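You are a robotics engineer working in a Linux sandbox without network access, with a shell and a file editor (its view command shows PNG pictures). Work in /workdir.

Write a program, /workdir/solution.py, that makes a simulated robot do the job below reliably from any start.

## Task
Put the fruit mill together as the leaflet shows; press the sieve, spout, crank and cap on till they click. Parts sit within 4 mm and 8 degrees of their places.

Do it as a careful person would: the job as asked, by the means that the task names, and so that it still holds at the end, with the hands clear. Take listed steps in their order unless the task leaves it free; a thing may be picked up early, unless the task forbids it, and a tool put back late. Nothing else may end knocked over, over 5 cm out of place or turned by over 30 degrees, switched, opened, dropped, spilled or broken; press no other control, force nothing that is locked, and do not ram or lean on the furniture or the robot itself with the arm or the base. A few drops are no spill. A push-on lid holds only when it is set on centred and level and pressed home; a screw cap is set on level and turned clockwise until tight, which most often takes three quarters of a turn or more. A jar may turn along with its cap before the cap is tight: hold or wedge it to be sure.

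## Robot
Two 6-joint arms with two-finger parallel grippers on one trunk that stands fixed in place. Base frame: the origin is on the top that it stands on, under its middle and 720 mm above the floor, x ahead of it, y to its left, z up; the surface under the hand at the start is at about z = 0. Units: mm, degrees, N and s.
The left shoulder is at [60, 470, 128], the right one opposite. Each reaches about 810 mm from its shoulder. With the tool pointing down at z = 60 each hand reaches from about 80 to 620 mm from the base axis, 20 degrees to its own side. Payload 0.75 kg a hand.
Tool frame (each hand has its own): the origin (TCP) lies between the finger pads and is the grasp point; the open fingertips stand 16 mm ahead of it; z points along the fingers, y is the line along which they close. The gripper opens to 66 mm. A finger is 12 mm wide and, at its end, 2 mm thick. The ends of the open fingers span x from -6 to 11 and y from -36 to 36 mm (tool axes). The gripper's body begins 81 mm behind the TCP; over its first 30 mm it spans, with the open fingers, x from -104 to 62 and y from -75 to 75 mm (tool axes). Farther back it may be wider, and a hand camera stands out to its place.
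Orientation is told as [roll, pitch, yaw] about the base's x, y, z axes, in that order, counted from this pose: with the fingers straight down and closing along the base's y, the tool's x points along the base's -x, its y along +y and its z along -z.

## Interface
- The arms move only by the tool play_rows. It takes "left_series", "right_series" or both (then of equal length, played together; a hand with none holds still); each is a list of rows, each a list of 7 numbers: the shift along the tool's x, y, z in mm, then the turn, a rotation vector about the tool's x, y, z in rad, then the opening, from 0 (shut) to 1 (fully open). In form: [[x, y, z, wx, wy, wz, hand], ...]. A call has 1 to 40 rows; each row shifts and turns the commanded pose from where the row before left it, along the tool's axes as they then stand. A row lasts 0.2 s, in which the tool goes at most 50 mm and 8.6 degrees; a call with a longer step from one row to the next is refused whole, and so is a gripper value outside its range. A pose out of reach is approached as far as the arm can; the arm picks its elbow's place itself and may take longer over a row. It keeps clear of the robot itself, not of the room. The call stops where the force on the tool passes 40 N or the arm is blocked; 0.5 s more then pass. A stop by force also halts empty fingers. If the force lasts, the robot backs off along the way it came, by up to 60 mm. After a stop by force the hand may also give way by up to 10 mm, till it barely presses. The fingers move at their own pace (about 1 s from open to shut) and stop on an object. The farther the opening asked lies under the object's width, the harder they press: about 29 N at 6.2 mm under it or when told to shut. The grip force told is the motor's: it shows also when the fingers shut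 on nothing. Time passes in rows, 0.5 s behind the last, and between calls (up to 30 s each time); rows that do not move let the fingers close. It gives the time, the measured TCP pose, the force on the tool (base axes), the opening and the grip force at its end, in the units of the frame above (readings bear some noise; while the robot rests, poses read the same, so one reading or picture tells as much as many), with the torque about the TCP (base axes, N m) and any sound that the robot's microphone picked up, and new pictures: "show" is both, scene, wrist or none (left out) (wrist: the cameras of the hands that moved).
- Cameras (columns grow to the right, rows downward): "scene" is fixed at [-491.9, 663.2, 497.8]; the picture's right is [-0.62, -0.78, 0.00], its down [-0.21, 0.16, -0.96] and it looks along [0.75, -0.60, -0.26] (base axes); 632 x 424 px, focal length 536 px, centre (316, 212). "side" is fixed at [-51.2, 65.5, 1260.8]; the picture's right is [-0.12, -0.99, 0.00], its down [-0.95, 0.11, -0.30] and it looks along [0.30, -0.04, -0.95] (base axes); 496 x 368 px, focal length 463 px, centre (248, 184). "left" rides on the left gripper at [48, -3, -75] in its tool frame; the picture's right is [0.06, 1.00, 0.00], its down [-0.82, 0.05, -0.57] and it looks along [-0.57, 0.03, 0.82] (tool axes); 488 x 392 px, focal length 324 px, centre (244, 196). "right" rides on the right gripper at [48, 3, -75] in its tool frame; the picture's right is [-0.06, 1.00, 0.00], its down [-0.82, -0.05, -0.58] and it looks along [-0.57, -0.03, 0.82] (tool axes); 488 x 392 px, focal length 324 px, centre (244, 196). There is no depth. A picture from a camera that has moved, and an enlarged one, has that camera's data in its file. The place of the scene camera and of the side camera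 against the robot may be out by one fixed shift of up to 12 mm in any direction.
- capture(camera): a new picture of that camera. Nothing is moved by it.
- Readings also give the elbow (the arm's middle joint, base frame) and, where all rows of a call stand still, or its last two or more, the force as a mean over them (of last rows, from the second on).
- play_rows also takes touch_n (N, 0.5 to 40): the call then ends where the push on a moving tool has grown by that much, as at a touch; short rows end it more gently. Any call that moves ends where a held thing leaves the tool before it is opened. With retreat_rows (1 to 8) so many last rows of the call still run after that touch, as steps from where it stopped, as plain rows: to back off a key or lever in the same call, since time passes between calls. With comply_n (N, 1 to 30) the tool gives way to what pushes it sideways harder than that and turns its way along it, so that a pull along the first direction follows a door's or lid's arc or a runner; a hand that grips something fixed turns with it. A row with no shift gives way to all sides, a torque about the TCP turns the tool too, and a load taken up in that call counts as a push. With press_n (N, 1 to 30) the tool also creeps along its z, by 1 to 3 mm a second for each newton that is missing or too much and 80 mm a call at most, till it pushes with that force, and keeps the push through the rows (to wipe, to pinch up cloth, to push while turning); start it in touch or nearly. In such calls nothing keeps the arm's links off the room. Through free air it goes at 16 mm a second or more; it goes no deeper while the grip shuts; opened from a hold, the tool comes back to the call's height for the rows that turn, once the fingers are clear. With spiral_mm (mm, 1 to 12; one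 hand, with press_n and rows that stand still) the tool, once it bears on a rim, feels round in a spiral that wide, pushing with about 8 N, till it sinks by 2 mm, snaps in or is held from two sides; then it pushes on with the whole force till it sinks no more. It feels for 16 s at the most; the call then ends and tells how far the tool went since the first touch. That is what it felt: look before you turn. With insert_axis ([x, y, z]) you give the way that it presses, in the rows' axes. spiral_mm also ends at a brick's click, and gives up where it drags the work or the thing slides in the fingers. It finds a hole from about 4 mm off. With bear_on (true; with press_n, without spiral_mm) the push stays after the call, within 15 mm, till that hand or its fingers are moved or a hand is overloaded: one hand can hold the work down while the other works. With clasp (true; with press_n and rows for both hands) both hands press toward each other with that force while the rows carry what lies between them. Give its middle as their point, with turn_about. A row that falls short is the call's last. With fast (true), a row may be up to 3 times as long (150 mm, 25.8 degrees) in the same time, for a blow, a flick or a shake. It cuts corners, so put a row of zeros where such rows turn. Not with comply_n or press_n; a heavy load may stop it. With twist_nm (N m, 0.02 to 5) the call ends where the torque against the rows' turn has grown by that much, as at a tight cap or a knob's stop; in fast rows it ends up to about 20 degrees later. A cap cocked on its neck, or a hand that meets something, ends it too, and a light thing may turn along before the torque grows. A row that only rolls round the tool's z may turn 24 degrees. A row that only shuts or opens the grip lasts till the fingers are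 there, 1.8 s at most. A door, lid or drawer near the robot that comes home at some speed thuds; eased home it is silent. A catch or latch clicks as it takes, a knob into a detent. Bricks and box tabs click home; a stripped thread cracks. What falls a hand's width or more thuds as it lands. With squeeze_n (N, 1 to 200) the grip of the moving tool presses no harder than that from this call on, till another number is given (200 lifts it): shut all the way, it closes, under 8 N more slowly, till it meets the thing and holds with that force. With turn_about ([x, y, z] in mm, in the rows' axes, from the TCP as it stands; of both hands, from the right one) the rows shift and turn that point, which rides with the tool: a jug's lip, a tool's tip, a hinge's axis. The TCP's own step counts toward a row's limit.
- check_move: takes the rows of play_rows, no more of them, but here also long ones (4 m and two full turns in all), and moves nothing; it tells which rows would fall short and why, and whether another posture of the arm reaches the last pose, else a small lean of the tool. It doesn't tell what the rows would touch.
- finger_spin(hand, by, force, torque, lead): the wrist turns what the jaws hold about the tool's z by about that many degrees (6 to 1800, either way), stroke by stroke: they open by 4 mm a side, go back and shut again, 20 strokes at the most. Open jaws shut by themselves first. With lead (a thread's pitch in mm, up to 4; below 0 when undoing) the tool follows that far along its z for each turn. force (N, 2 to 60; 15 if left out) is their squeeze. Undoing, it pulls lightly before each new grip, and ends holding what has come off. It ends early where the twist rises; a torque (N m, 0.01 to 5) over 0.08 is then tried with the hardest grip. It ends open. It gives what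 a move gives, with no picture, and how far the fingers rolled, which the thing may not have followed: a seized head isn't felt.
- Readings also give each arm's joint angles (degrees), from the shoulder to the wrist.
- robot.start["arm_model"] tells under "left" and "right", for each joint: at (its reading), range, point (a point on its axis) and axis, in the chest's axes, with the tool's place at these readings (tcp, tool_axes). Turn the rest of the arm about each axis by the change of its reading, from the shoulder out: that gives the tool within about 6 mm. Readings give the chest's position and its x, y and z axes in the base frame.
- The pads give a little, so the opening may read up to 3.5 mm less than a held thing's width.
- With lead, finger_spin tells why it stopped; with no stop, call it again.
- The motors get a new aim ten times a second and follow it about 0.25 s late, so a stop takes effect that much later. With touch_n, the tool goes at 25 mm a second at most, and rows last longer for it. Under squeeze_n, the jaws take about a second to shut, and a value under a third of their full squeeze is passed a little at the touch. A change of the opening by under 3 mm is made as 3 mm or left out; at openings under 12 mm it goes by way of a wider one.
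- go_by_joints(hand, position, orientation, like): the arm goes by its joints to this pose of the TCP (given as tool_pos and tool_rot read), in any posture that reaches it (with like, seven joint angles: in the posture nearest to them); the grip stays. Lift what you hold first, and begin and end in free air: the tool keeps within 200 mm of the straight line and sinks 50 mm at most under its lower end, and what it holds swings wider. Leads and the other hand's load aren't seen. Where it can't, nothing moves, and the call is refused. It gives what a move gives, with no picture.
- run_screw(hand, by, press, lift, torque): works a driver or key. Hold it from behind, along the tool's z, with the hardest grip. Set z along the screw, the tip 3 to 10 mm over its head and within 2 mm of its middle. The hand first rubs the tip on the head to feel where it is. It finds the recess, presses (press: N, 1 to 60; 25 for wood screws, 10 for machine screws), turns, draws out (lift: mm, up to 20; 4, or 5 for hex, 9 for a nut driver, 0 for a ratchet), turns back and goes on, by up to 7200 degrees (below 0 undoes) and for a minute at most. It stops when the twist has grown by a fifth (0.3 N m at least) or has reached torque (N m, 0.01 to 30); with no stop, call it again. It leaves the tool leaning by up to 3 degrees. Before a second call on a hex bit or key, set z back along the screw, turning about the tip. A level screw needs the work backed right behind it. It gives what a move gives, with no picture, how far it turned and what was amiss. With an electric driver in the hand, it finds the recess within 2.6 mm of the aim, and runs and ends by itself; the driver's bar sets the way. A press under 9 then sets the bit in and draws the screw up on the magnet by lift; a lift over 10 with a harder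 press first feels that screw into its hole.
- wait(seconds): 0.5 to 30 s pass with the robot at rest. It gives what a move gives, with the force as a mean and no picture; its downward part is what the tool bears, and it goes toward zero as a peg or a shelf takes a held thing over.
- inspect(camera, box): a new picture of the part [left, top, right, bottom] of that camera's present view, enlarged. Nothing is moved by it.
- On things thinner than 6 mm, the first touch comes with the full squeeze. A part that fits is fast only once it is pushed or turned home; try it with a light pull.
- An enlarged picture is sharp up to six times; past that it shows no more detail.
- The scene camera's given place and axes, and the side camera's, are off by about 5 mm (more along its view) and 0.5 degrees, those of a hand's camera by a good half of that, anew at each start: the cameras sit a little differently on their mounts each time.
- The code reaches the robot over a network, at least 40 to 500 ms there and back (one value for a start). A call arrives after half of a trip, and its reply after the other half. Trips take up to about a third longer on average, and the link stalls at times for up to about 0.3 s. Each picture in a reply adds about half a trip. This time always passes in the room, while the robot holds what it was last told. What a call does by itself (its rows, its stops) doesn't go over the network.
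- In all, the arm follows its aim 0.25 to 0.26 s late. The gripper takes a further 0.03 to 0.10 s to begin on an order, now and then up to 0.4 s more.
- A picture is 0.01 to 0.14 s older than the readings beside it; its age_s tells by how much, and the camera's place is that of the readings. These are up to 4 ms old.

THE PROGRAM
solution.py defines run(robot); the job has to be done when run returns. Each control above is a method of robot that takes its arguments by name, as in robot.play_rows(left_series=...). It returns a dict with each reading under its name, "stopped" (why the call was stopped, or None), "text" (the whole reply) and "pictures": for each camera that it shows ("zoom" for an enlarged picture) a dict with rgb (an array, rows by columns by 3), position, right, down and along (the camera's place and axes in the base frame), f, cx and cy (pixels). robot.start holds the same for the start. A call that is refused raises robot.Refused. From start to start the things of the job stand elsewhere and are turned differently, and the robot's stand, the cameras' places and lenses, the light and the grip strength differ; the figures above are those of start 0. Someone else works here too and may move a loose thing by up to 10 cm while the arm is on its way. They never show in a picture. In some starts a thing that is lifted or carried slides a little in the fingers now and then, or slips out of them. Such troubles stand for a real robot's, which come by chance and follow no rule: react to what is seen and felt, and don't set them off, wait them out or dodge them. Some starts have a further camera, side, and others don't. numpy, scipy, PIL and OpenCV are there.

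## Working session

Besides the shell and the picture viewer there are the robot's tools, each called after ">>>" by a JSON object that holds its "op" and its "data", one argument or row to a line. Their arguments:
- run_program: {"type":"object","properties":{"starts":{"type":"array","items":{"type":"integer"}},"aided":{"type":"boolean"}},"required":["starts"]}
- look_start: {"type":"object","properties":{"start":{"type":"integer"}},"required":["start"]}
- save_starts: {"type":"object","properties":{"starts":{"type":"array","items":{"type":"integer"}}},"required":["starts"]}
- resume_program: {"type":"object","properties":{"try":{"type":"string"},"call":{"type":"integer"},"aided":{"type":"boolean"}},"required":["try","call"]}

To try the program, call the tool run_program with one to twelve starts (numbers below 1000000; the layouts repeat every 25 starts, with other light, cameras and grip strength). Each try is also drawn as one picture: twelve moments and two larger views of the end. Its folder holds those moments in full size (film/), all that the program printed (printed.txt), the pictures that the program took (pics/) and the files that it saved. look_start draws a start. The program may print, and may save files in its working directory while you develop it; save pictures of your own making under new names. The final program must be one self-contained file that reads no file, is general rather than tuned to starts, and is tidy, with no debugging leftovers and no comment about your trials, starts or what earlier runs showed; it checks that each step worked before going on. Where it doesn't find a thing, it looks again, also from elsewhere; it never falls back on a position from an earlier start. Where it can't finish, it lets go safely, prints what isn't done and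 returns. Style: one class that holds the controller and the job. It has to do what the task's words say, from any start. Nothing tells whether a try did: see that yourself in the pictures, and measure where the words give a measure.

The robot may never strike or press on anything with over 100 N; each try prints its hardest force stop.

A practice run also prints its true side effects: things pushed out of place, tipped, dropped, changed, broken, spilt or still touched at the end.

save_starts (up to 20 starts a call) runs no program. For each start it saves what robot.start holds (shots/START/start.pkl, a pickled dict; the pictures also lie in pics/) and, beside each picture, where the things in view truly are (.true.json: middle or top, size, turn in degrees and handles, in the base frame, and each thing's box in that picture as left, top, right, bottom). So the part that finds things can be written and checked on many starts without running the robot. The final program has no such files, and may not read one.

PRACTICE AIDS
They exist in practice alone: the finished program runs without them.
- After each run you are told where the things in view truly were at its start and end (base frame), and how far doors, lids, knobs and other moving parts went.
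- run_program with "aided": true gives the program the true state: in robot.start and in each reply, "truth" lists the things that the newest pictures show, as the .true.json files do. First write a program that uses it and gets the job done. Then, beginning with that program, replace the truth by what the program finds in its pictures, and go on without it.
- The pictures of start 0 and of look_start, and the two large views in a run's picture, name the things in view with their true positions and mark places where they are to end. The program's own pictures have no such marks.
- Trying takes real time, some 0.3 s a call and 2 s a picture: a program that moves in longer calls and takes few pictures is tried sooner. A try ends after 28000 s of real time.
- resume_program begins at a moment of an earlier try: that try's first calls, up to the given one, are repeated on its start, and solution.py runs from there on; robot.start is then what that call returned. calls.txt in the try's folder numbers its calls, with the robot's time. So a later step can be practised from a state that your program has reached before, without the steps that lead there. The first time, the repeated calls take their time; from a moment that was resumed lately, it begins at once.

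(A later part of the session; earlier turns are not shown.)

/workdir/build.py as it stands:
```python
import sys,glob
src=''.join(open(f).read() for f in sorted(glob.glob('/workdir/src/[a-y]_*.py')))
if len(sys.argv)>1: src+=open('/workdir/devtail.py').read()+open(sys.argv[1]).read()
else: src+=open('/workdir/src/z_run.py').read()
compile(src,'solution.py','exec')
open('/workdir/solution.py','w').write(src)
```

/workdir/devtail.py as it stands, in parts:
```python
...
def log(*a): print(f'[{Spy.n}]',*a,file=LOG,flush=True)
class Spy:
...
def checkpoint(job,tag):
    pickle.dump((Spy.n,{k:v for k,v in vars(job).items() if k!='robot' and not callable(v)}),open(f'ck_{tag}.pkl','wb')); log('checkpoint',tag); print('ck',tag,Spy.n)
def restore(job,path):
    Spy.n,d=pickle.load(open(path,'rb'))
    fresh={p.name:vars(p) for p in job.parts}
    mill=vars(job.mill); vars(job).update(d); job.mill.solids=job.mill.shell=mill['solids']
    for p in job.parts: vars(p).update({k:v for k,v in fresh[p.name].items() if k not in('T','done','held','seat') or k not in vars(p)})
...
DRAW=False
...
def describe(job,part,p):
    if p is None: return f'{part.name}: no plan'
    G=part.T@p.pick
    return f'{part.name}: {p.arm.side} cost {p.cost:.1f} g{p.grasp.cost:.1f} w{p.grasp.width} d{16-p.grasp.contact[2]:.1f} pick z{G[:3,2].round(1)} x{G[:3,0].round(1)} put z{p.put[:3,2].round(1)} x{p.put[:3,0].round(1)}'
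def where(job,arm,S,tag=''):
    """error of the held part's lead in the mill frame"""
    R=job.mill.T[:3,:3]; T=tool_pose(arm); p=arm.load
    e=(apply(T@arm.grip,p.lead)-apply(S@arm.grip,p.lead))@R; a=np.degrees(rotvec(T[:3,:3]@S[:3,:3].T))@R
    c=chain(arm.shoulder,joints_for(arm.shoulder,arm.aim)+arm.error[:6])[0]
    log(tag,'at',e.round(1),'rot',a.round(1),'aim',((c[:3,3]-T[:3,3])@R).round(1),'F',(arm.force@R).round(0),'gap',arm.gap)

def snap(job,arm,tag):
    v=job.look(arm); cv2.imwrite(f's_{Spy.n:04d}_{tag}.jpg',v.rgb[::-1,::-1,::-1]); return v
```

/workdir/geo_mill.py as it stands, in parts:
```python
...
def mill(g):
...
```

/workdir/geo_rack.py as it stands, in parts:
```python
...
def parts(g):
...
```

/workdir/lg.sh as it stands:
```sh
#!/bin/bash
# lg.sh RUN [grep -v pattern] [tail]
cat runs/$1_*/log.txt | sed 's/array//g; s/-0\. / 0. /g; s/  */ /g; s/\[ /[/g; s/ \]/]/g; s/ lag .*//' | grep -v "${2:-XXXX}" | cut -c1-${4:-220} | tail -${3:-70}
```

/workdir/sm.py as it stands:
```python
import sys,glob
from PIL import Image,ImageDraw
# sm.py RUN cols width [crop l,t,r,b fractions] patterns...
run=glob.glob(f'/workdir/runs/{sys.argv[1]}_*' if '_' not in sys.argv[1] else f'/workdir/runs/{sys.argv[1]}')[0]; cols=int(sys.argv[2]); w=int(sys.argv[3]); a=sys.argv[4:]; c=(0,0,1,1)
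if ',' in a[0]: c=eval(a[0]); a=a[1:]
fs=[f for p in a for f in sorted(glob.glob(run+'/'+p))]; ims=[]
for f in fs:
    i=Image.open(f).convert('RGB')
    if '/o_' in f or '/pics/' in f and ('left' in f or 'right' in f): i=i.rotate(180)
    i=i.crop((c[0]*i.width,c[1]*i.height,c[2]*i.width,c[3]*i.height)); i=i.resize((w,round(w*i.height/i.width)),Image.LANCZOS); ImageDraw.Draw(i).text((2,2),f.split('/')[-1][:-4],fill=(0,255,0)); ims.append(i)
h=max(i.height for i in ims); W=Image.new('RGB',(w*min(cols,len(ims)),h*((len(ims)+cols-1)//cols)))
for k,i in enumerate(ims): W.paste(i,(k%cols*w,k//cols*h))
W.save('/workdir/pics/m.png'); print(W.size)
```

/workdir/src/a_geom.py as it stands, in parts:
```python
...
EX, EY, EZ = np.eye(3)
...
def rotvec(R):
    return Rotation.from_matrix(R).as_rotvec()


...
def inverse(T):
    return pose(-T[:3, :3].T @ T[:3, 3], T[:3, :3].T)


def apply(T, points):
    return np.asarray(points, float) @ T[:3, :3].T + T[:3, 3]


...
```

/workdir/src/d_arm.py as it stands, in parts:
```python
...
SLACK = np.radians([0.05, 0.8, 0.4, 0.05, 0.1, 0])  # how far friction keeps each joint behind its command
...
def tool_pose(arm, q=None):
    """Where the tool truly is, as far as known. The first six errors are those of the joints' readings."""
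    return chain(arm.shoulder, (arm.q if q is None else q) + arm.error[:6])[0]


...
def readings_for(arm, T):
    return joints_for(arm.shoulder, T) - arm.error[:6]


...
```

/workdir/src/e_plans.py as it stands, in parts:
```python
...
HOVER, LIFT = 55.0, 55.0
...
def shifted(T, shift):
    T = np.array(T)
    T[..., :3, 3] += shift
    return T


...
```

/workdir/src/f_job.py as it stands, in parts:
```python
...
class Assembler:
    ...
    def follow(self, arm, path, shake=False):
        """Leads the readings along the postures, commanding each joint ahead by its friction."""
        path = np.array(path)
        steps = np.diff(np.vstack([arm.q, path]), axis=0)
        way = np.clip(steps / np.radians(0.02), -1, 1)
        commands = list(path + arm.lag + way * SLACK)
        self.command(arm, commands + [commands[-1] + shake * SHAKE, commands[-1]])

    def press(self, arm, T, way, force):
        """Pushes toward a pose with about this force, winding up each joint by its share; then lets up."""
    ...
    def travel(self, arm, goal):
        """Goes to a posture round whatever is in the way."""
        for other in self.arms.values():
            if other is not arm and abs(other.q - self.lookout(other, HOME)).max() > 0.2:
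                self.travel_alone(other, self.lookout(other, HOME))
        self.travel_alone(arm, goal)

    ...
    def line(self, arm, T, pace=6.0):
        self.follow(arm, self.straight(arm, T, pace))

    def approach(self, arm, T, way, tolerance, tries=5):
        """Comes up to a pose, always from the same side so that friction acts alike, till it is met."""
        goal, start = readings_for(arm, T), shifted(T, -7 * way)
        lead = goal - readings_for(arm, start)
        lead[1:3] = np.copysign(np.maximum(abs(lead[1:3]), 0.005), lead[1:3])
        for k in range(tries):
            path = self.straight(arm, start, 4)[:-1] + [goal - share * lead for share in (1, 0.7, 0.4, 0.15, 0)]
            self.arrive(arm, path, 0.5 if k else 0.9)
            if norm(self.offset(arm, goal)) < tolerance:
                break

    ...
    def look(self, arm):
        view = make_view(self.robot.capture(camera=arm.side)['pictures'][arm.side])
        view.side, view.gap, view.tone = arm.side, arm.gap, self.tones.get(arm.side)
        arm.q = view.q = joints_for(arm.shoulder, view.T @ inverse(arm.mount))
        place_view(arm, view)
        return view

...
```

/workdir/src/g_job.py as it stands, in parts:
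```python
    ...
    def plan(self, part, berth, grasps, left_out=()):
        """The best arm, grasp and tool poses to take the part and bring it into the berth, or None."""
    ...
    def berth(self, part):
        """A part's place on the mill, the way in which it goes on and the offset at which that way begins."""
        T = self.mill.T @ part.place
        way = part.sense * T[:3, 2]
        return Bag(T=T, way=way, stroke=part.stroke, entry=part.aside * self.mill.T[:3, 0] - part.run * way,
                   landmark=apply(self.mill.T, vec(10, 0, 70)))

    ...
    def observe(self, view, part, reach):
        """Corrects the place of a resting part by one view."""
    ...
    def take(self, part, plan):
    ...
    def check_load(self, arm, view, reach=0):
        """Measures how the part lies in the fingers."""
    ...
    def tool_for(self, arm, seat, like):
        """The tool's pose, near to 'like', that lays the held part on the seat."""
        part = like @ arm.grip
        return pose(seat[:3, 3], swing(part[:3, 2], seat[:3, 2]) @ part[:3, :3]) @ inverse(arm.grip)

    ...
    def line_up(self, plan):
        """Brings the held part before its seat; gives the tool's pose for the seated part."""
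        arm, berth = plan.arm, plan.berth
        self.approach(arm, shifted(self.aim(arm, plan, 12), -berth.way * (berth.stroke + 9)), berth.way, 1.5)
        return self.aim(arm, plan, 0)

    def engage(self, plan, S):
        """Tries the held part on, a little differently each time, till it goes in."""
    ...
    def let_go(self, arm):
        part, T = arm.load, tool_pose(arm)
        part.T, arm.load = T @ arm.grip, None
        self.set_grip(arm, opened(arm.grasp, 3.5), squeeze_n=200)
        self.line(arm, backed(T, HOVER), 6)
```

View /workdir/pics/m.png

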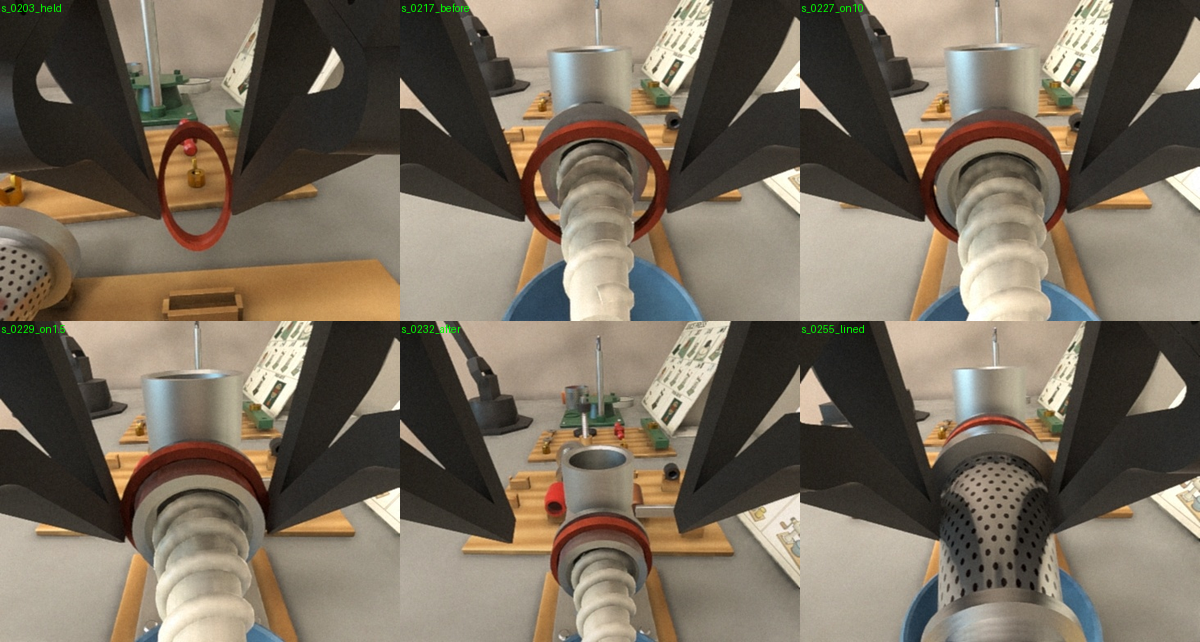

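```bash
cd /workdir && python3 - <<'E'
s=open('src/f_job.py').read()
s=s.replace('''        way = np.clip(steps / np.radians(0.02), -1, 1)
        commands = list(path + arm.lag + way * SLACK)
''','''        ways = np.clip(steps / np.radians(0.02), -1, 1)
        for k in np.flatnonzero(~steps.any(1)):
            ways[k] = ways[k - 1]
        commands = list(path + arm.lag + ways * SLACK)
''')
s=s.replace("np.maximum(abs(lead[1:3]), 0.005)","np.maximum(abs(lead[1:3]), 0.008)").replace("(1, 0.7, 0.4, 0.15, 0)]","(1, 1, 1, 0.7, 0.4, 0.15, 0)]")
open('src/f_job.py','w').write(s)
E
cat > x8.py <<'E'
def clickon(job,p,S):
    arm,way=p.arm,p.berth.way; part=arm.load
    job.line(arm,shifted(S,-way*2),2); where(job,arm,S,'in')
    for F in (6,12,18,24,30):
        c=job.clicks; T=job.press(arm,S,way,F); log('press',F,(T[:3,3]-S[:3,3])@job.mill.T[:3,:3],np.degrees(rotvec(T[:3,:3]@S[:3,:3].T)),Spy.rec[-2][3][arm.side+'_ft_force']@job.mill.T[:3,:3]); where(job,arm,S,'after')
        if job.clicks>c: break
    job.check_load(arm,snap(job,arm,'pressed')); job.let_go(arm); v=snap(job,arm,'after')
    job.observe(v,part,10); log(apply(inverse(job.mill.T),part.T[:3,3]),part.T[:3,2]@job.mill.T[:3,:3]); part.done=True
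    checkpoint(job,part.name)
def fetch(job,part):
    b=job.berth(part); p=job.plan(part,b,part.grasps); log(describe(job,part,p)); arm=p.arm
    job.take(part,p); job.line(arm,shifted(tool_pose(arm),LIFT*EZ)); job.check_load(arm,job.look(arm),12)
    job.travel(arm,readings_for(arm,shifted(job.tool_for(arm,b.T,p.put),b.entry)))
    S=job.line_up(p); snap(job,arm,'lined'); return p,S
E
cat x8.py > x9.py; cat >> x9.py <<'E'
def main(job):
    global DRAW
    restore(job,'/workdir/runs/028_start4/ck_lined.pkl'); DRAW=True
    clickon(job,job.p,job.engage(job.p,job.S))
    for part in job.parts[5:7]:
        p,S=fetch(job,part); clickon(job,p,job.engage(p,S))
E
python3 build.py x9.py
```

```text
(no output)
```

>>> {"op": "resume_program", "data": {
  "try": "028_start4",
  "call": 255
}}

```text
start 4: the program ran to its end; ended at 634 s after 90 calls; force stops 1, the hardest at 40 N; side effects: mill collar is still touched; picture: runs/029_start4/film.png
truly, at the start (base frame, mm): pulp bowl middle [256.0, -447.0, 24.0], turned 40.0 degrees; peel cup middle [472.0, -374.0, 26.0], turned -40.0 degrees; auger middle [228.0, 12.0, 40.0], turned -100.0 degrees; mill seal middle [404.0, 73.0, 40.0], turned -17.0 degrees; brass collar middle [385.0, 19.0, 40.0], turned -129.0 degrees; hopper middle [206.0, -304.0, 37.0], turned -111.0 degrees; pusher middle [490.0, -277.0, 49.0], turned 127.0 degrees; cone sieve middle [312.0, 56.0, 40.0], turned 84.0 degrees; peel spout middle [304.0, -45.0, 40.0], turned 84.0 degrees; crank middle [431.0, -59.0, 41.0], turned -4.0 degrees; crank cap middle [465.0, 23.0, 40.0], turned 89.0 degrees; leaflet middle [634.0, 502.0, 133.0], turned -90.0 degrees; press handle middle [415.0, 312.0, 17.0], turned -90.0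 degrees; hopper holder middle [425.0, -505.0, 11.0], turned -90.0 degrees; drain disc middle [330.0, 322.0, 13.0], turned -90.0 degrees; washer middle [245.0, 332.0, 19.0], turned -90.0 degrees
truly, at the end (base frame, mm): pulp bowl middle [356.0, -266.0, 32.0], turned 93.0 degrees; peel cup middle [357.0, -343.0, 34.0], turned -50.0 degrees; auger middle [355.0, -205.0, 105.0], turned -90.0 degrees; mill seal middle [355.0, -217.0, 104.0], turned -95.0 degrees; brass collar middle [354.0, -144.0, 106.0], turned -179.0 degrees; hopper middle [206.0, -304.0, 37.0], turned -111.0 degrees; pusher middle [490.0, -277.0, 49.0], turned 127.0 degrees; cone sieve middle [355.0, -264.0, 105.0], turned 165.0 degrees; peel spout middle [355.0, -314.0, 105.0], turned 3.0 degrees; crank middle [431.0, -59.0, 41.0], turned -4.0 degrees; crank cap middle [465.0, 22.0, 40.0], turned -94.0 degrees; drying rack middle [356.0, 1.0, 17.0], turned -94.0 degrees; leaflet middle [634.0, -210.0, 133.0], turned -90.0 degrees; spindle middle [335.0, 207.0, 65.0], turned -90.0 degrees; hopper holder middle [425.0, -505.0, 11.0], turned -90.0 degrees; wing nut middle [415.0, 204.0, 19.0], turned -90.0 degrees
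ck sieve 274
ck spout 313
on the tool passed its limit at 40 N (the readings are from after the stop); the commanded pose is now the measured one

calls 345 real 73
```

```bash
cd /workdir && ./lg.sh 029 'rack\|match mill' 90; python3 sm.py 029 4 350 's_*'
```

```text
[258] approach 1.3/0.5 1.4/-0.5 0.7/-0.3
[259] peck 0 6.2 [-0.6 -0.7] [1. -7. 3.]
[260] in at [2.6 -0.1 -0.1] rot [-0.2 0. -0.1] aim [-3.7 -2.4 1.4] F [4. -8. -1.] gap 38.9
[262] press 6 [0.71 -0.28 0.67] [-0.12 0.09 -0.11] [8.52 -3.76 -7.2]
[262] after at [1. -0.2 0.7] rot [0. -0.1 -0.1] aim [-2.2 -4.7 4.] F [-1. 2. -1.] gap 38.9
[264] press 12 [0.6 -0.17 0.97] [-0.12 0. -0.16] [15.4 -0.04 -7.1]
[264] after at [0.9 -0.1 0.7] rot [0. -0.1 -0.1] aim [-2.2 -4.7 4.3] F [-1. 4. -1.] gap 38.9
[265] REPLY None heard: snap
[266] press 18 [-0.41 -0.49 1.44] [0.18 -0.07 -0.01] [15.7 0.96 -15.]
[266] after at [-0.7 -0.3 1.6] rot [0.1 0.3 0.] aim [-1.7 -4.8 4.1] F [-6. 5. -3.] gap 39.0
[268] press 24 [-1.53 -0.41 2.02] [0.48 0.01 -0.25] [26.91 -1.69 -9.2]
[268] after at [-1.7 -0.1 2.2] rot [0. 0.5 -0.2] aim [-1.8 -4.8 4.1] F [-1. 2. -1.] gap 39.3
[270] press 30 [-2.22 -0.58 2.53] [0.38 0. -0.26] [34.61 -2.46 -11.7]
[270] after at [-2.3 -0.2 2.6] rot [0. 0.4 -0.3] aim [-1.8 -4.9 4.2] F [-3. 2. -3.] gap 39.4
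[271] match sieve 0.24 175 [0. -0.5 -0.9] [-0.7 0. -0.2]
[272] grip 46.8 -> 46.4 0.1
[274] match sieve 0.47 181 [0.1 -1.5 -1.3] [0.6 0.2 -0.1]
[274] [42.67 0.57 105.19] [1. -0.01 0.]
[274] checkpoint sieve
[274] spout: right cost 3.3 g1.2 w31.2 d6.0 pick z[0. 0.3 -0.9] x[-0.1 -0.9 -0.3] put z[0. 0.3 -0.9] x[0. -0.9 -0.3]
[275] grip 49.2 -> 49.4 0.1
[277] match spout 0.52 161 [-0.1 -0.3 0.5] [-0.3 0. 0.1]
[278] approach 1.4/0.3
[279] match spout 0.52 160 [-0.1 -0.2 0.2] [-0.2 0. 0.]
[285] approach 0.7/0.5 0.3/0.8 0.8/-0.3 1.7/-0.5 1.6/0.1 0.8/0.1
[286] grip 0 -> 30.1 29.8
[288] match spout 0.56 152 [0.1 0.4 0.] [-0.2 0. -0.2]
[290] match spout 0.51 153 [-0.1 -0.4 0.3] [0. 0. 0.3]
[290] match sieve 0.38 282 [0. 0.7 0.] [-0.3 0. 0.2]
[291] approach 0.7/0.4
[292] match spout 0.49 153 [0. 0. 0.1] [0.1 0. 0.]
[292] match sieve 0.44 276 [0.2 0.2 -0.4] [-0.1 0. 0.2]
[297] approach 0.6/1.6 0.3/-1.0 0.8/-0.5 1.0/0.8
[298] peck 0 5.4 [-0.3 -0.7] [0. -8. 3.]
[299] in at [2.1 -0.2 0.9] rot [0.5 0. 0.5] aim [-3. -1.6 -0.5] F [3. -7. -2.] gap 30.1
[301] press 6 [0.67 -0.04 1.98] [-0.05 -0.49 0.44] [10.81 -2.26 -4.]
[301] after at [1. 0.1 1.9] rot [0.8 -0.1 0.9] aim [-2.2 -4.1 2.9] F [1. -4. -3.] gap 30.1
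[303] press 12 [0.47 0.08 2.29] [-0.15 -0.58 0.5] [17.63 -7.13 -8.3]
[303] after at [1.1 -0.1 2.1] rot [0.7 -0.3 1.2] aim [-2.5 -3.8 2.9] F [-1. -2. -4.] gap 30.1
[304] REPLY None heard: snap
[305] press 18 [0.07 -0.53 2.08] [-0.06 -0.31 0.31] [20.8 0.29 -15.6]
[305] after at [0. -0.4 1.8] rot [0.3 -0.1 0.3] aim [-1.8 -4. 3.1] F [-4. 0. -11.] gap 30.1
[307] press 24 [-0.33 -0.63 1.58] [-0.05 -0.31 0.31] [31.42 -4.57 -10.5]
[307] after at [-0.4 -0.5 1.3] rot [0.4 -0.1 0.4] aim [-1.8 -4. 3.1] F [-1. 0. -2.] gap 30.1
[309] press 30 [-2.25 -0.76 2.04] [0.45 -0.22 0.05] [35.72 -4.35 -12.1]
[309] after at [-2.4 -0.4 2.] rot [0.3 0.5 0.2] aim [-1.9 -4.3 2.9] F [-1. 3. -2.] gap 30.1
[310] match spout 0.14 156 [0.2 -1. 0.6] [-1.4 0. -0.6]
[311] grip 38.2 -> 38.1 0.0
[313] match spout 0.5 161 [0.1 -1. -0.8] [0.9 -4.5 -0.1]
[313] [119.55 0.19 106.61] [1. -0.01 0.]
[313] checkpoint spout
[313] collar: left cost 10.4 g1.8 w23.4 d1.5 pick z[0. -0.5 -0.9] x[0.1 0.9 -0.5] put z[0.3 -0.5 -0.8] x[0.2 0.9 -0.5]
[314] grip 41.4 -> 41.0 0.0
[317] match collar 0.44 113 [0. 0.7 0.5] [0.4 0. 0.1]
[321] approach 3.0/1.4 1.2/-1.0 0.9/1.6 1.1/-0.3
[322] match collar 0.46 113 [0.1 0.5 0.5] [0.2 0. 0.1]
[329] approach 1.6/0.4 0.4/-1.6 1.7/0.1 1.3/-0.5 0.7/-0.8 0.4/1.2 0.6/0.3
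[330] grip 0 -> 22.1 30.1
[332] match collar 0.41 94 [0.1 0.6 -0.1] [-0.5 0. 0.2]
[334] match collar 0.45 92 [0.1 -0.5 -0.4] [0.2 0. 0.1]
[334] match auger 0.32 65 [-0.1 0.2 -0.5] [0. 0. 0.]
[336] approach 0.7/-1.3 0.3/-0.2
[337] match collar 0.44 93 [-0.1 0.1 0.1] [-0.4 0. -0.1]
[337] match auger 0.35 29 [-0.2 0. -0.1] [0.1 0. -0.1]
[340] approach 0.8/0.6 0.4/-0.1
[341] peck 0 6.5 [-0.1 0.4] [3. -6. -12.]
[342] in at [-1.2 -0.5 -0.4] rot [-0.2 0. 0.] aim [1.9 -2.1 5.1] F [-17. -7. -3.] gap 22.1
[344] press 6 [-0.58 -0.53 1.91] [0.06 0.19 0.36] [-16.09 -1.97 -5.9]
[344] after at [-0.7 -1.2 0.] rot [-0.4 0.1 0.7] aim [1.9 -1.8 13.3] F [0. 1. -1.] gap 22.1
[345] REPLY stopped in row 8 (left hand): the force on the tool passed its limit at 40 N (the readings are from after the stop); the commanded pose is now the measured one stops so far: 1, the hardest at 40 N | stopped i
[345] Traceback (most recent call last):
 File "solution.py", line 1647, in run
 try: main(job)
 ~~~~^^^^^
 File "solution.py", line 1693, in main
 p,S=fetch(job,part); clickon(job,p,job.engage(p,S))
 ~~~~~~~^^^^^^^^^^^^^^^^^^^^^^^
 File "solution.py", line 1678, in clickon
 c=job.clicks; T=job.press(arm,S,way,F); log('press',F,(T[:3,3]-S[:3,3])@job.mill.T[:3,:3],np.degrees(rotvec(T[:3,:3]@S[:3,:3].T)),Spy.rec[-2][3][arm.side+'_ft_force']@job.mill.T[:3,:3]); where(job,arm,S,'after')
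 ~~~~~~~~~^^^^^^^^^^^^^
 File "solution.py", line 1308, in press
 self.command(arm, loaded + loaded[-1:])
 ~~~~~~~~~~~~^^^^^^^^^^^^^^^^^^^^^^^^^^^
 File "solution.py", line 1291, in command
 raise Trouble(f'the {arm.side} arm was stopped: {self.reply["stopped"]}')
<run_path>.Trouble: the left arm was stopped: stopped in row 8 (left hand): the force on the tool passed its limit at 40 N (the readings are from after the stop); the commanded pose is now the measured one

(1400, 562)
```

```bash
cd /workdir && ls && wc -l src/*.py && cat build.py && cat devtail.py && cat x8.py && cat x9.py
```

```text
all_cal.pkl
all_cal2.pkl
all_cal3.pkl
build.py
calib.py
dev.py
devtail.py
e1.py
e2.py
exp2_base.py
exp_base.py
finger.pkl
geo_all.py
geo_loose.py
geo_mill.py
geo_rack.py
kin.py
layouts.pkl
lg.sh
mill_cal.pkl
mkexp.py
mont.py
pics
plot_sweeps.py
rack_cal.pkl
rack_cams.pkl
replay.py
runs
shots
sm.py
solution.py
src
start0
t1.py
t10.py
t11.py
t12.py
t13.py
t14.py
t15.py
t16.out
t16.py
t17.py
t18.py
t19.py
t2.py
t20.py
t21.py
t22.py
t23.py
t24.py
t25.py
t26.py
t3.py
t4.py
t5.py
t6.py
t7.py
t8.py
t9.py
tab.py
tri.py
x1.py
x2.py
x3.py
x4.py
x5.py
x6.py
x7.py
x8.py
x9.py
  237 src/a_geom.py
  213 src/b_vision.py
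  150 src/b_vision2.py
  199 src/c_things.py
  193 src/d_arm.py
  229 src/e_plans.py
  243 src/f_job.py
  139 src/g_job.py
 1603 total
import sys,glob
src=''.join(open(f).read() for f in sorted(glob.glob('/workdir/src/[a-y]_*.py')))
if len(sys.argv)>1: src+=open('/workdir/devtail.py').read()+open(sys.argv[1]).read()
else: src+=open('/workdir/src/z_run.py').read()
compile(src,'solution.py','exec')
open('/workdir/solution.py','w').write(src)

import pickle,traceback,os
np.set_printoptions(precision=2,suppress=True,linewidth=200)
LOG=open('log.txt','w')
def log(*a): print(f'[{Spy.n}]',*a,file=LOG,flush=True)
class Spy:
    n=0; rec=[]; truth={}
    def __init__(s,r): s._r=r; s.start=r.start if 'scene' in r.start.get('pictures',{}) and 'arm_model' in r.start and 'left' in r.start['pictures'] else pickle.load(open('/workdir/shots/4/start.pkl','rb')); s.Refused=r.Refused; s.see(r.start)
    def see(s,r):
        for t in r.get('truth') or []: Spy.truth[t['name']]=t
    def __getattr__(s,k):
        def f(**kw):
            r=getattr(s._r,k)(**kw); Spy.n+=1; s.see(r)
            Spy.rec.append((Spy.n,k,{a:b for a,b in kw.items() if 'series' not in a},{a:b for a,b in r.items() if a not in('pictures','truth')}))
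            extra=[l for l in r['text'].split('\n') if not l.startswith(('time:','left_','right_','chest')) and 'joints allow' not in l]
            if k not in('capture','check_move') and (r['stopped'] or extra): log('REPLY',r['stopped'],' | '.join(extra)[:400])
            return r
        return f
def checkpoint(job,tag):
    pickle.dump((Spy.n,{k:v for k,v in vars(job).items() if k!='robot' and not callable(v)}),open(f'ck_{tag}.pkl','wb')); log('checkpoint',tag); print('ck',tag,Spy.n)
def restore(job,path):
    Spy.n,d=pickle.load(open(path,'rb'))
    fresh={p.name:vars(p) for p in job.parts}
    mill=vars(job.mill); vars(job).update(d); job.mill.solids=job.mill.shell=mill['solids']
    for p in job.parts: vars(p).update({k:v for k,v in fresh[p.name].items() if k not in('T','done','held','seat') or k not in vars(p)})
def draw(view,edges,tag,scale=2):
    im=np.ascontiguousarray(cv2.resize(view.rgb,None,fx=scale,fy=scale,interpolation=cv2.INTER_CUBIC))
    for e in edges:
        if len(e.P):
            for (u,v),s in zip((project(view,e.P)[0]+0.5)*scale-0.5,backing(view,e)):
                cv2.circle(im,(int(round(u*8)),int(round(v*8))),8,(0,255,0) if s>0.25 else (255,0,255),-1,cv2.LINE_AA,3)
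    cv2.imwrite(f'o_{Spy.n:04d}_{tag}.jpg',im[...,::-1])
_match=match
def match(views,thing,T,prior,others=(),*a,**k):
    f=_match(views,thing,T,prior,others,*a,**k)
    if DRAW and hasattr(thing,'name'):
        d=nudge_between(T,f.T,f.pivot)
        log('  match',thing.name,round(f.score,2),f.points,d[:3].round(1),np.degrees(d[3:]).round(1))
        draw(views[0],[visible_edges(views[0],[(thing.solids,f.T)],others)],thing.name)
    return f
DRAW=False
def run(robot):
    pickle.dump(robot.start,open('start.pkl','wb')); spy=Spy(robot); job=Assembler(spy); t0=time.time()
    try: main(job)
    except Exception: tb=traceback.format_exc(); log(tb); print(tb[-120:])
    pickle.dump(Spy.rec,open('rec.pkl','wb')); print('calls',Spy.n,'real',round(time.time()-t0))
_approach=Assembler.approach; _arrive=Assembler.arrive; MISS=[]
def arrive(self,arm,path,gain=1.0):
    _arrive(self,arm,path,gain); MISS.append(self.offset(arm,path[-1]))
def approach(self,arm,T,way,*a,**k):
    MISS.clear(); _approach(self,arm,T,way,*a,**k)
    log('  approach',' '.join(f'{norm(m-way*(m@way)):.1f}/{m@way:.1f}' for m in MISS))
Assembler.approach=approach; Assembler.arrive=arrive
_grip=Assembler.set_grip
def set_grip(self,arm,gap,**o):
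    _grip(self,arm,gap,**o); log('  grip',round(gap,1),'->',arm.gap,self.reply[arm.side+'_gripper_force'])
Assembler.set_grip=set_grip
def describe(job,part,p):
    if p is None: return f'{part.name}: no plan'
    G=part.T@p.pick
    return f'{part.name}: {p.arm.side} cost {p.cost:.1f} g{p.grasp.cost:.1f} w{p.grasp.width} d{16-p.grasp.contact[2]:.1f} pick z{G[:3,2].round(1)} x{G[:3,0].round(1)} put z{p.put[:3,2].round(1)} x{p.put[:3,0].round(1)}'
def where(job,arm,S,tag=''):
    """error of the held part's lead in the mill frame"""
    R=job.mill.T[:3,:3]; T=tool_pose(arm); p=arm.load
    e=(apply(T@arm.grip,p.lead)-apply(S@arm.grip,p.lead))@R; a=np.degrees(rotvec(T[:3,:3]@S[:3,:3].T))@R
    c=chain(arm.shoulder,joints_for(arm.shoulder,arm.aim)+arm.error[:6])[0]
    log(tag,'at',e.round(1),'rot',a.round(1),'aim',((c[:3,3]-T[:3,3])@R).round(1),'F',(arm.force@R).round(0),'gap',arm.gap)

def snap(job,arm,tag):
    v=job.look(arm); cv2.imwrite(f's_{Spy.n:04d}_{tag}.jpg',v.rgb[::-1,::-1,::-1]); return v
def clickon(job,p,S):
    arm,way=p.arm,p.berth.way; part=arm.load
    job.line(arm,shifted(S,-way*2),2); where(job,arm,S,'in')
    for F in (6,12,18,24,30):
        c=job.clicks; T=job.press(arm,S,way,F); log('press',F,(T[:3,3]-S[:3,3])@job.mill.T[:3,:3],np.degrees(rotvec(T[:3,:3]@S[:3,:3].T)),Spy.rec[-2][3][arm.side+'_ft_force']@job.mill.T[:3,:3]); where(job,arm,S,'after')
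        if job.clicks>c: break
    job.check_load(arm,snap(job,arm,'pressed')); job.let_go(arm); v=snap(job,arm,'after')
    job.observe(v,part,10); log(apply(inverse(job.mill.T),part.T[:3,3]),part.T[:3,2]@job.mill.T[:3,:3]); part.done=True
    checkpoint(job,part.name)
def fetch(job,part):
    b=job.berth(part); p=job.plan(part,b,part.grasps); log(describe(job,part,p)); arm=p.arm
    job.take(part,p); job.line(arm,shifted(tool_pose(arm),LIFT*EZ)); job.check_load(arm,job.look(arm),12)
    job.travel(arm,readings_for(arm,shifted(job.tool_for(arm,b.T,p.put),b.entry)))
    S=job.line_up(p); snap(job,arm,'lined'); return p,S
def clickon(job,p,S):
    arm,way=p.arm,p.berth.way; part=arm.load
    job.line(arm,shifted(S,-way*2),2); where(job,arm,S,'in')
    for F in (6,12,18,24,30):
        c=job.clicks; T=job.press(arm,S,way,F); log('press',F,(T[:3,3]-S[:3,3])@job.mill.T[:3,:3],np.degrees(rotvec(T[:3,:3]@S[:3,:3].T)),Spy.rec[-2][3][arm.side+'_ft_force']@job.mill.T[:3,:3]); where(job,arm,S,'after')
        if job.clicks>c: break
    job.check_load(arm,snap(job,arm,'pressed')); job.let_go(arm); v=snap(job,arm,'after')
    job.observe(v,part,10); log(apply(inverse(job.mill.T),part.T[:3,3]),part.T[:3,2]@job.mill.T[:3,:3]); part.done=True
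    checkpoint(job,part.name)
def fetch(job,part):
    b=job.berth(part); p=job.plan(part,b,part.grasps); log(describe(job,part,p)); arm=p.arm
    job.take(part,p); job.line(arm,shifted(tool_pose(arm),LIFT*EZ)); job.check_load(arm,job.look(arm),12)
    job.travel(arm,readings_for(arm,shifted(job.tool_for(arm,b.T,p.put),b.entry)))
    S=job.line_up(p); snap(job,arm,'lined'); return p,S
def main(job):
    global DRAW
    restore(job,'/workdir/runs/028_start4/ck_lined.pkl'); DRAW=True
    clickon(job,job.p,job.engage(job.p,job.S))
    for part in job.parts[5:7]:
        p,S=fetch(job,part); clickon(job,p,job.engage(p,S))
```

```bash
cd /workdir && cat src/f_job.py
```

```text
class Trouble(Exception):
    """A step that did not go as it should."""


# Lookouts: bearing and distance from the shoulder, height, the fingers' tilt and the camera's turn.
HOME = (0, 240, 330, 0, 0)
LOOKOUTS = dict(
    right=[HOME, (0, 360, 330, 0, 0), (5, 330, 320, 0, 120), (50, 380, 320, 0, 130), (65, 390, 330, 0, 0),
           (35, 360, 330, 0, 0), (40, 380, 320, 0, -130), (72, 330, 320, 0, 110), (72, 240, 330, 0, 0),
           (66, 170, 270, -8, 45), (45, 170, 270, -18, 0), (55, 240, 330, 0, 0), (25, 240, 330, 0, 0), (0, 170, 270, -18, 0)],
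    left=[HOME, (-45, 400, 330, 5, 0), (-65, 470, 330, 10, 0), (-72, 400, 330, 20, 0)])


class Assembler:
    """Puts the fruit mill together."""

    def __init__(self, robot):
        self.robot = robot
        self.arms = {side: make_arm(side, robot.start) for side in SIDES}
        self.mill, self.rack = make_mill(), make_rack()
        self.parts = make_parts()
        self.things = {t.name: t for t in [self.mill, make_leaflet(), self.rack, make_holder()] + self.parts}
        for part, method in zip(self.parts, make_methods().values()):
            end = part.corners[:, 2].max() if method.sense > 0 else part.corners[:, 2].min()
            vars(part).update(vars(method), balls=balls_of(part), lead=end * EZ)
        self.fixtures = make_fixtures(self.arms, self.rack)
        self.sightings, self.tones, self.clicks = [], {}, 0
        self.random = np.random.default_rng(0)

    def bodies(self, *left_out):
        """The known things as obstacles."""
        return [(t.shell, t.T) for t in self.things.values() if t.T is not None and t.name not in left_out] + self.fixtures

    def screens(self, *left_out):
        """The known things as what may hide another."""
        return [(t.shell, t.T) for t in self.things.values() if t.T is not None and t.name not in left_out]

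    # ------------------------------------------------------------ moving
    def note(self, reply):
        for arm in self.arms.values():
            arm.q = joints_for(arm.shoulder, read_pose(reply, arm.side))
            arm.gap, arm.force = reply[arm.side + '_finger_gap'], np.array(reply[arm.side + '_ft_force'], float)
        self.reply = reply
        self.clicks += 'click' in reply['text']
        return reply

    def play(self, arm, commands, **options):
        """Sends joint commands as rows; tells whether they all ran."""
        poses = chain(arm.shoulder, np.array(commands))[0]
        for first in range(0, len(poses), 40):
            rows = []
            for T in poses[first:first + 40]:
                step = inverse(arm.aim) @ T
                count = int(max(norm(step[:3, 3]) / 45, norm(rotvec(step[:3, :3])) / 0.14)) + 1
                for target in [between(arm.aim, T, (k + 1) / count) for k in range(count)]:
                    step = inverse(arm.aim) @ target
                    rows.append([float(x) for x in np.r_[step[:3, 3], rotvec(step[:3, :3]), arm.opening]])
                    arm.aim = target
            for k in range(0, len(rows), 40):
                reply = self.note(self.robot.play_rows(**{arm.side + '_series': rows[k:k + 40]}, show='none', **options))
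                if reply['stopped'] or 'out of reach' in reply['text']:
                    arm.aim, arm.sure = read_pose(reply, arm.side), False
                    return False
        return True

    def command(self, arm, commands):
        if not self.play(arm, commands):
            raise Trouble(f'the {arm.side} arm was stopped: {self.reply["stopped"]}')

    def follow(self, arm, path, shake=False):
        """Leads the readings along the postures, commanding each joint ahead by its friction."""
        path = np.array(path)
        steps = np.diff(np.vstack([arm.q, path]), axis=0)
        ways = np.clip(steps / np.radians(0.02), -1, 1)
        for k in np.flatnonzero(~steps.any(1)):
            ways[k] = ways[k - 1]
        commands = list(path + arm.lag + ways * SLACK)
        self.command(arm, commands + [commands[-1] + shake * SHAKE, commands[-1]])

    def press(self, arm, T, way, force):
        """Pushes toward a pose with about this force, winding up each joint by its share; then lets up."""
        goal = readings_for(arm, T)
        wind = jacobian(arm.shoulder, goal, self.focus(arm))[:3].T @ (force * way) / STIFFNESS
        loaded = [goal + arm.lag + share * wind + np.sign(wind) * SLACK for share in np.linspace(0.15, 1, 7)]
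        self.command(arm, loaded + loaded[-1:])
        reached = tool_pose(arm)
        self.command(arm, [arm.q + arm.lag + share * wind for share in (0.6, 0.3, 0)])
        return reached

    def focus(self, arm):
        """The point of the tool or its load that matters most."""
        T = chain(arm.shoulder, arm.q)[0]
        return apply(T, FINGERTIP) if arm.load is None else apply(T @ arm.grip, arm.load.lead)

    def offset(self, arm, goal):
        return jacobian(arm.shoulder, arm.q, self.focus(arm))[:3] @ (goal - arm.q)

    def arrive(self, arm, path, gain=1.0):
        """Follows a path through free air and learns from its end how far the joints sag."""
        self.follow(arm, path, True)
        arm.lag = (arm.lag + gain * (path[-1] - arm.q)).clip(-0.04, 0.04)

    def travel(self, arm, goal):
        """Goes to a posture round whatever is in the way."""
        for other in self.arms.values():
            if other is not arm and abs(other.q - self.lookout(other, HOME)).max() > 0.2:
                self.travel_alone(other, self.lookout(other, HOME))
        self.travel_alone(arm, goal)

    def travel_alone(self, arm, goal):
        path = find_route(arm, goal, self.bodies(), self.random)
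        if path is None:
            raise Trouble(f'no free way for the {arm.side} arm')
        before = path[-2] if len(path) > 1 else arm.q
        self.arrive(arm, list(path[:-1]) + [before + share * (goal - before) for share in (0.6, 0.9, 1)])

    def straight(self, arm, T, pace):
        """Postures on the straight way to a pose."""
        start = tool_pose(arm)
        count = int(max(norm(T[:3, 3] - start[:3, 3]) / pace, norm(rotvec(T[:3, :3] @ start[:3, :3].T)) / 0.05)) + 1
        path = readings_for(arm, np.array([between(start, T, (k + 1) / count) for k in range(count)]))
        if ease(arm, path).min() < -1:
            raise Trouble(f'a pose is beyond the {arm.side} arm')
        return list(path)

    def line(self, arm, T, pace=6.0):
        self.follow(arm, self.straight(arm, T, pace))

    def approach(self, arm, T, way, tolerance, tries=5):
        """Comes up to a pose, always from the same side so that friction acts alike, till it is met."""
        goal, start = readings_for(arm, T), shifted(T, -7 * way)
        lead = goal - readings_for(arm, start)
        lead[1:3] = np.copysign(np.maximum(abs(lead[1:3]), 0.008), lead[1:3])
        for k in range(tries):
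            path = self.straight(arm, start, 4)[:-1] + [goal - share * lead for share in (1, 1, 1, 0.7, 0.4, 0.15, 0)]
            self.arrive(arm, path, 0.5 if k else 0.9)
            if norm(self.offset(arm, goal)) < tolerance:
                break

    def set_grip(self, arm, gap, **options):
        arm.opening = float(np.clip(gap / WIDEST, 0, 1))
        self.play(arm, [joints_for(arm.shoulder, arm.aim)] * 6, **options)

    # ------------------------------------------------------------ looking
    def lookout(self, arm, place):
        bearing, distance, height, tilt, turn = place
        p = arm.shoulder * (1, 1, 0) + about(EZ, bearing) @ vec(distance, 0, height)
        return joints_for(arm.shoulder, pose(p, heading(bearing + turn, tilt)))

    def look(self, arm):
        view = make_view(self.robot.capture(camera=arm.side)['pictures'][arm.side])
        view.side, view.gap, view.tone = arm.side, arm.gap, self.tones.get(arm.side)
        arm.q = view.q = joints_for(arm.shoulder, view.T @ inverse(arm.mount))
        place_view(arm, view)
        return view

    def look_round(self, arm, places):
        views = []
        for place in places:
            self.travel(arm, self.lookout(arm, place))
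            views.append(self.look(arm))
        return views

    def sight_mill(self, view, reach):
        """Refines the arm's errors by one more view of the mill; gives the mill's pose as this view has it."""
        arm = self.arms[view.side]
        place_view(arm, view)
        found = match([view], self.mill, self.mill.T, stiffness(30, 5), self.screens('mill'), reach,
                      (-6, -3, 0, 3, 6), (0.96, 1, 1.04))
        if found.score > 0.22 and found.points > 200:
            self.sightings.append(sighting(arm, view, found))
            self.mill.T = calibrate(self.arms, self.sightings, self.mill.T)
            return True
        return False

    def find_mill(self, views):
        arm, turns = self.arms[views[0].side], [about(EZ, yaw) for yaw in range(0, 360, 10)]
        fits = [(match([view], self.mill, T, stiffness(40, 8), (), 36, (-8, -4, 0, 4, 8), (0.95, 1, 1.05)), view)
                for T in candidates(views, self.mill, turns, floor_grid((130, 560), (-560, 100), 12), 8, (), False)
                for view in best_views(views, self.mill, T, 2)]
        found, view = max(fits, key=lambda fit: fit[0].score * min(fit[0].points, 400))
        if found.score > 0.22:
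            self.sightings.append(sighting(arm, view, found))
            level = pose(found.T[:3, 3] * (1, 1, 0), swing(found.T[:3, 2], EZ) @ found.T[:3, :3])
            self.mill.T = calibrate(self.arms, self.sightings, level)

    def calibrate_arm(self, arm, views):
        find_fingers(arm, views[:5])
        for view in views:
            place_view(arm, view)
        self.tones[arm.side] = table_tone(views, floor_grid((50, 500), (-600, 400), 15))
        for view in views:
            view.tone = self.tones[arm.side]
        if self.mill.T is None:
            self.find_mill(views)
        if self.mill.T is None:
            raise Trouble('the mill was not found')
        for reach in (40, 12):
            for view in best_views(views, self.mill, self.mill.T, 8):
                self.sightings = [s for s in self.sightings if s.q is not view.q or len(self.sightings) == 1]
                self.sight_mill(view, reach)
        for view in views:
            place_view(arm, view)

    def search(self, views, thing, ways, places, count):
        """The best fit of a thing that rests in one of the ways (lists of turns) at one of the places, or None."""
        others, best = self.screens(thing.name), None
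        for turns in ways:
            for T in candidates(views, thing, turns, places, count, others):
                near = best_views(views, thing, T, 3, others)
                found = match(near, thing, T, stiffness((15, 15, 4), (2, 2, 10)), others, 14, (0,) if thing.round else (-5, 0, 5))
                found.colour = colour_score(near, thing, found.T[:3, :3], found.T[None, :3, 3])[0]
                if found.score > 0.15 and (best is None or found.score * found.colour > best.score * best.colour):
                    best = found
                if best and best.score > 0.45 and best.colour > 0.35:
                    return best
        return best if best and best.colour > 0.2 else None

    def find(self, views, thing, places):
        yaws = [about(EZ, yaw) for yaw in range(0, 360, 8)]
        found = self.search(views, thing, [yaws] if thing.place is None else resting_turns(thing), places, 3)
        thing.T = found and found.T
        return found

    def survey(self):
        """Learns the arms' errors and where everything stands."""
        right, left = self.arms['right'], self.arms['left']
        for arm in (left, right):
            self.arrive(arm, joint_path(arm, arm.q, self.lookout(arm, HOME)))
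        views = self.look_round(right, LOOKOUTS['right'])
        self.calibrate_arm(right, views)
        table = floor_grid((-40, 720), (-640, 260), 8)
        for name in ('leaflet', 'rack', 'holder', 'bowl', 'cup', 'hopper', 'pusher'):
            self.find(views, self.things[name], table[table[:, 1] < (260 if name == 'rack' else 0)])
        if self.rack.T is None:
            raise Trouble('the rack was not found')
        for part in self.parts:
            if part.cradle is not None:
                part.T = self.rack.T @ part.cradle
        self.fixtures = make_fixtures(self.arms, self.rack)
        self.calibrate_arm(left, self.look_round(left, LOOKOUTS['left']))
```

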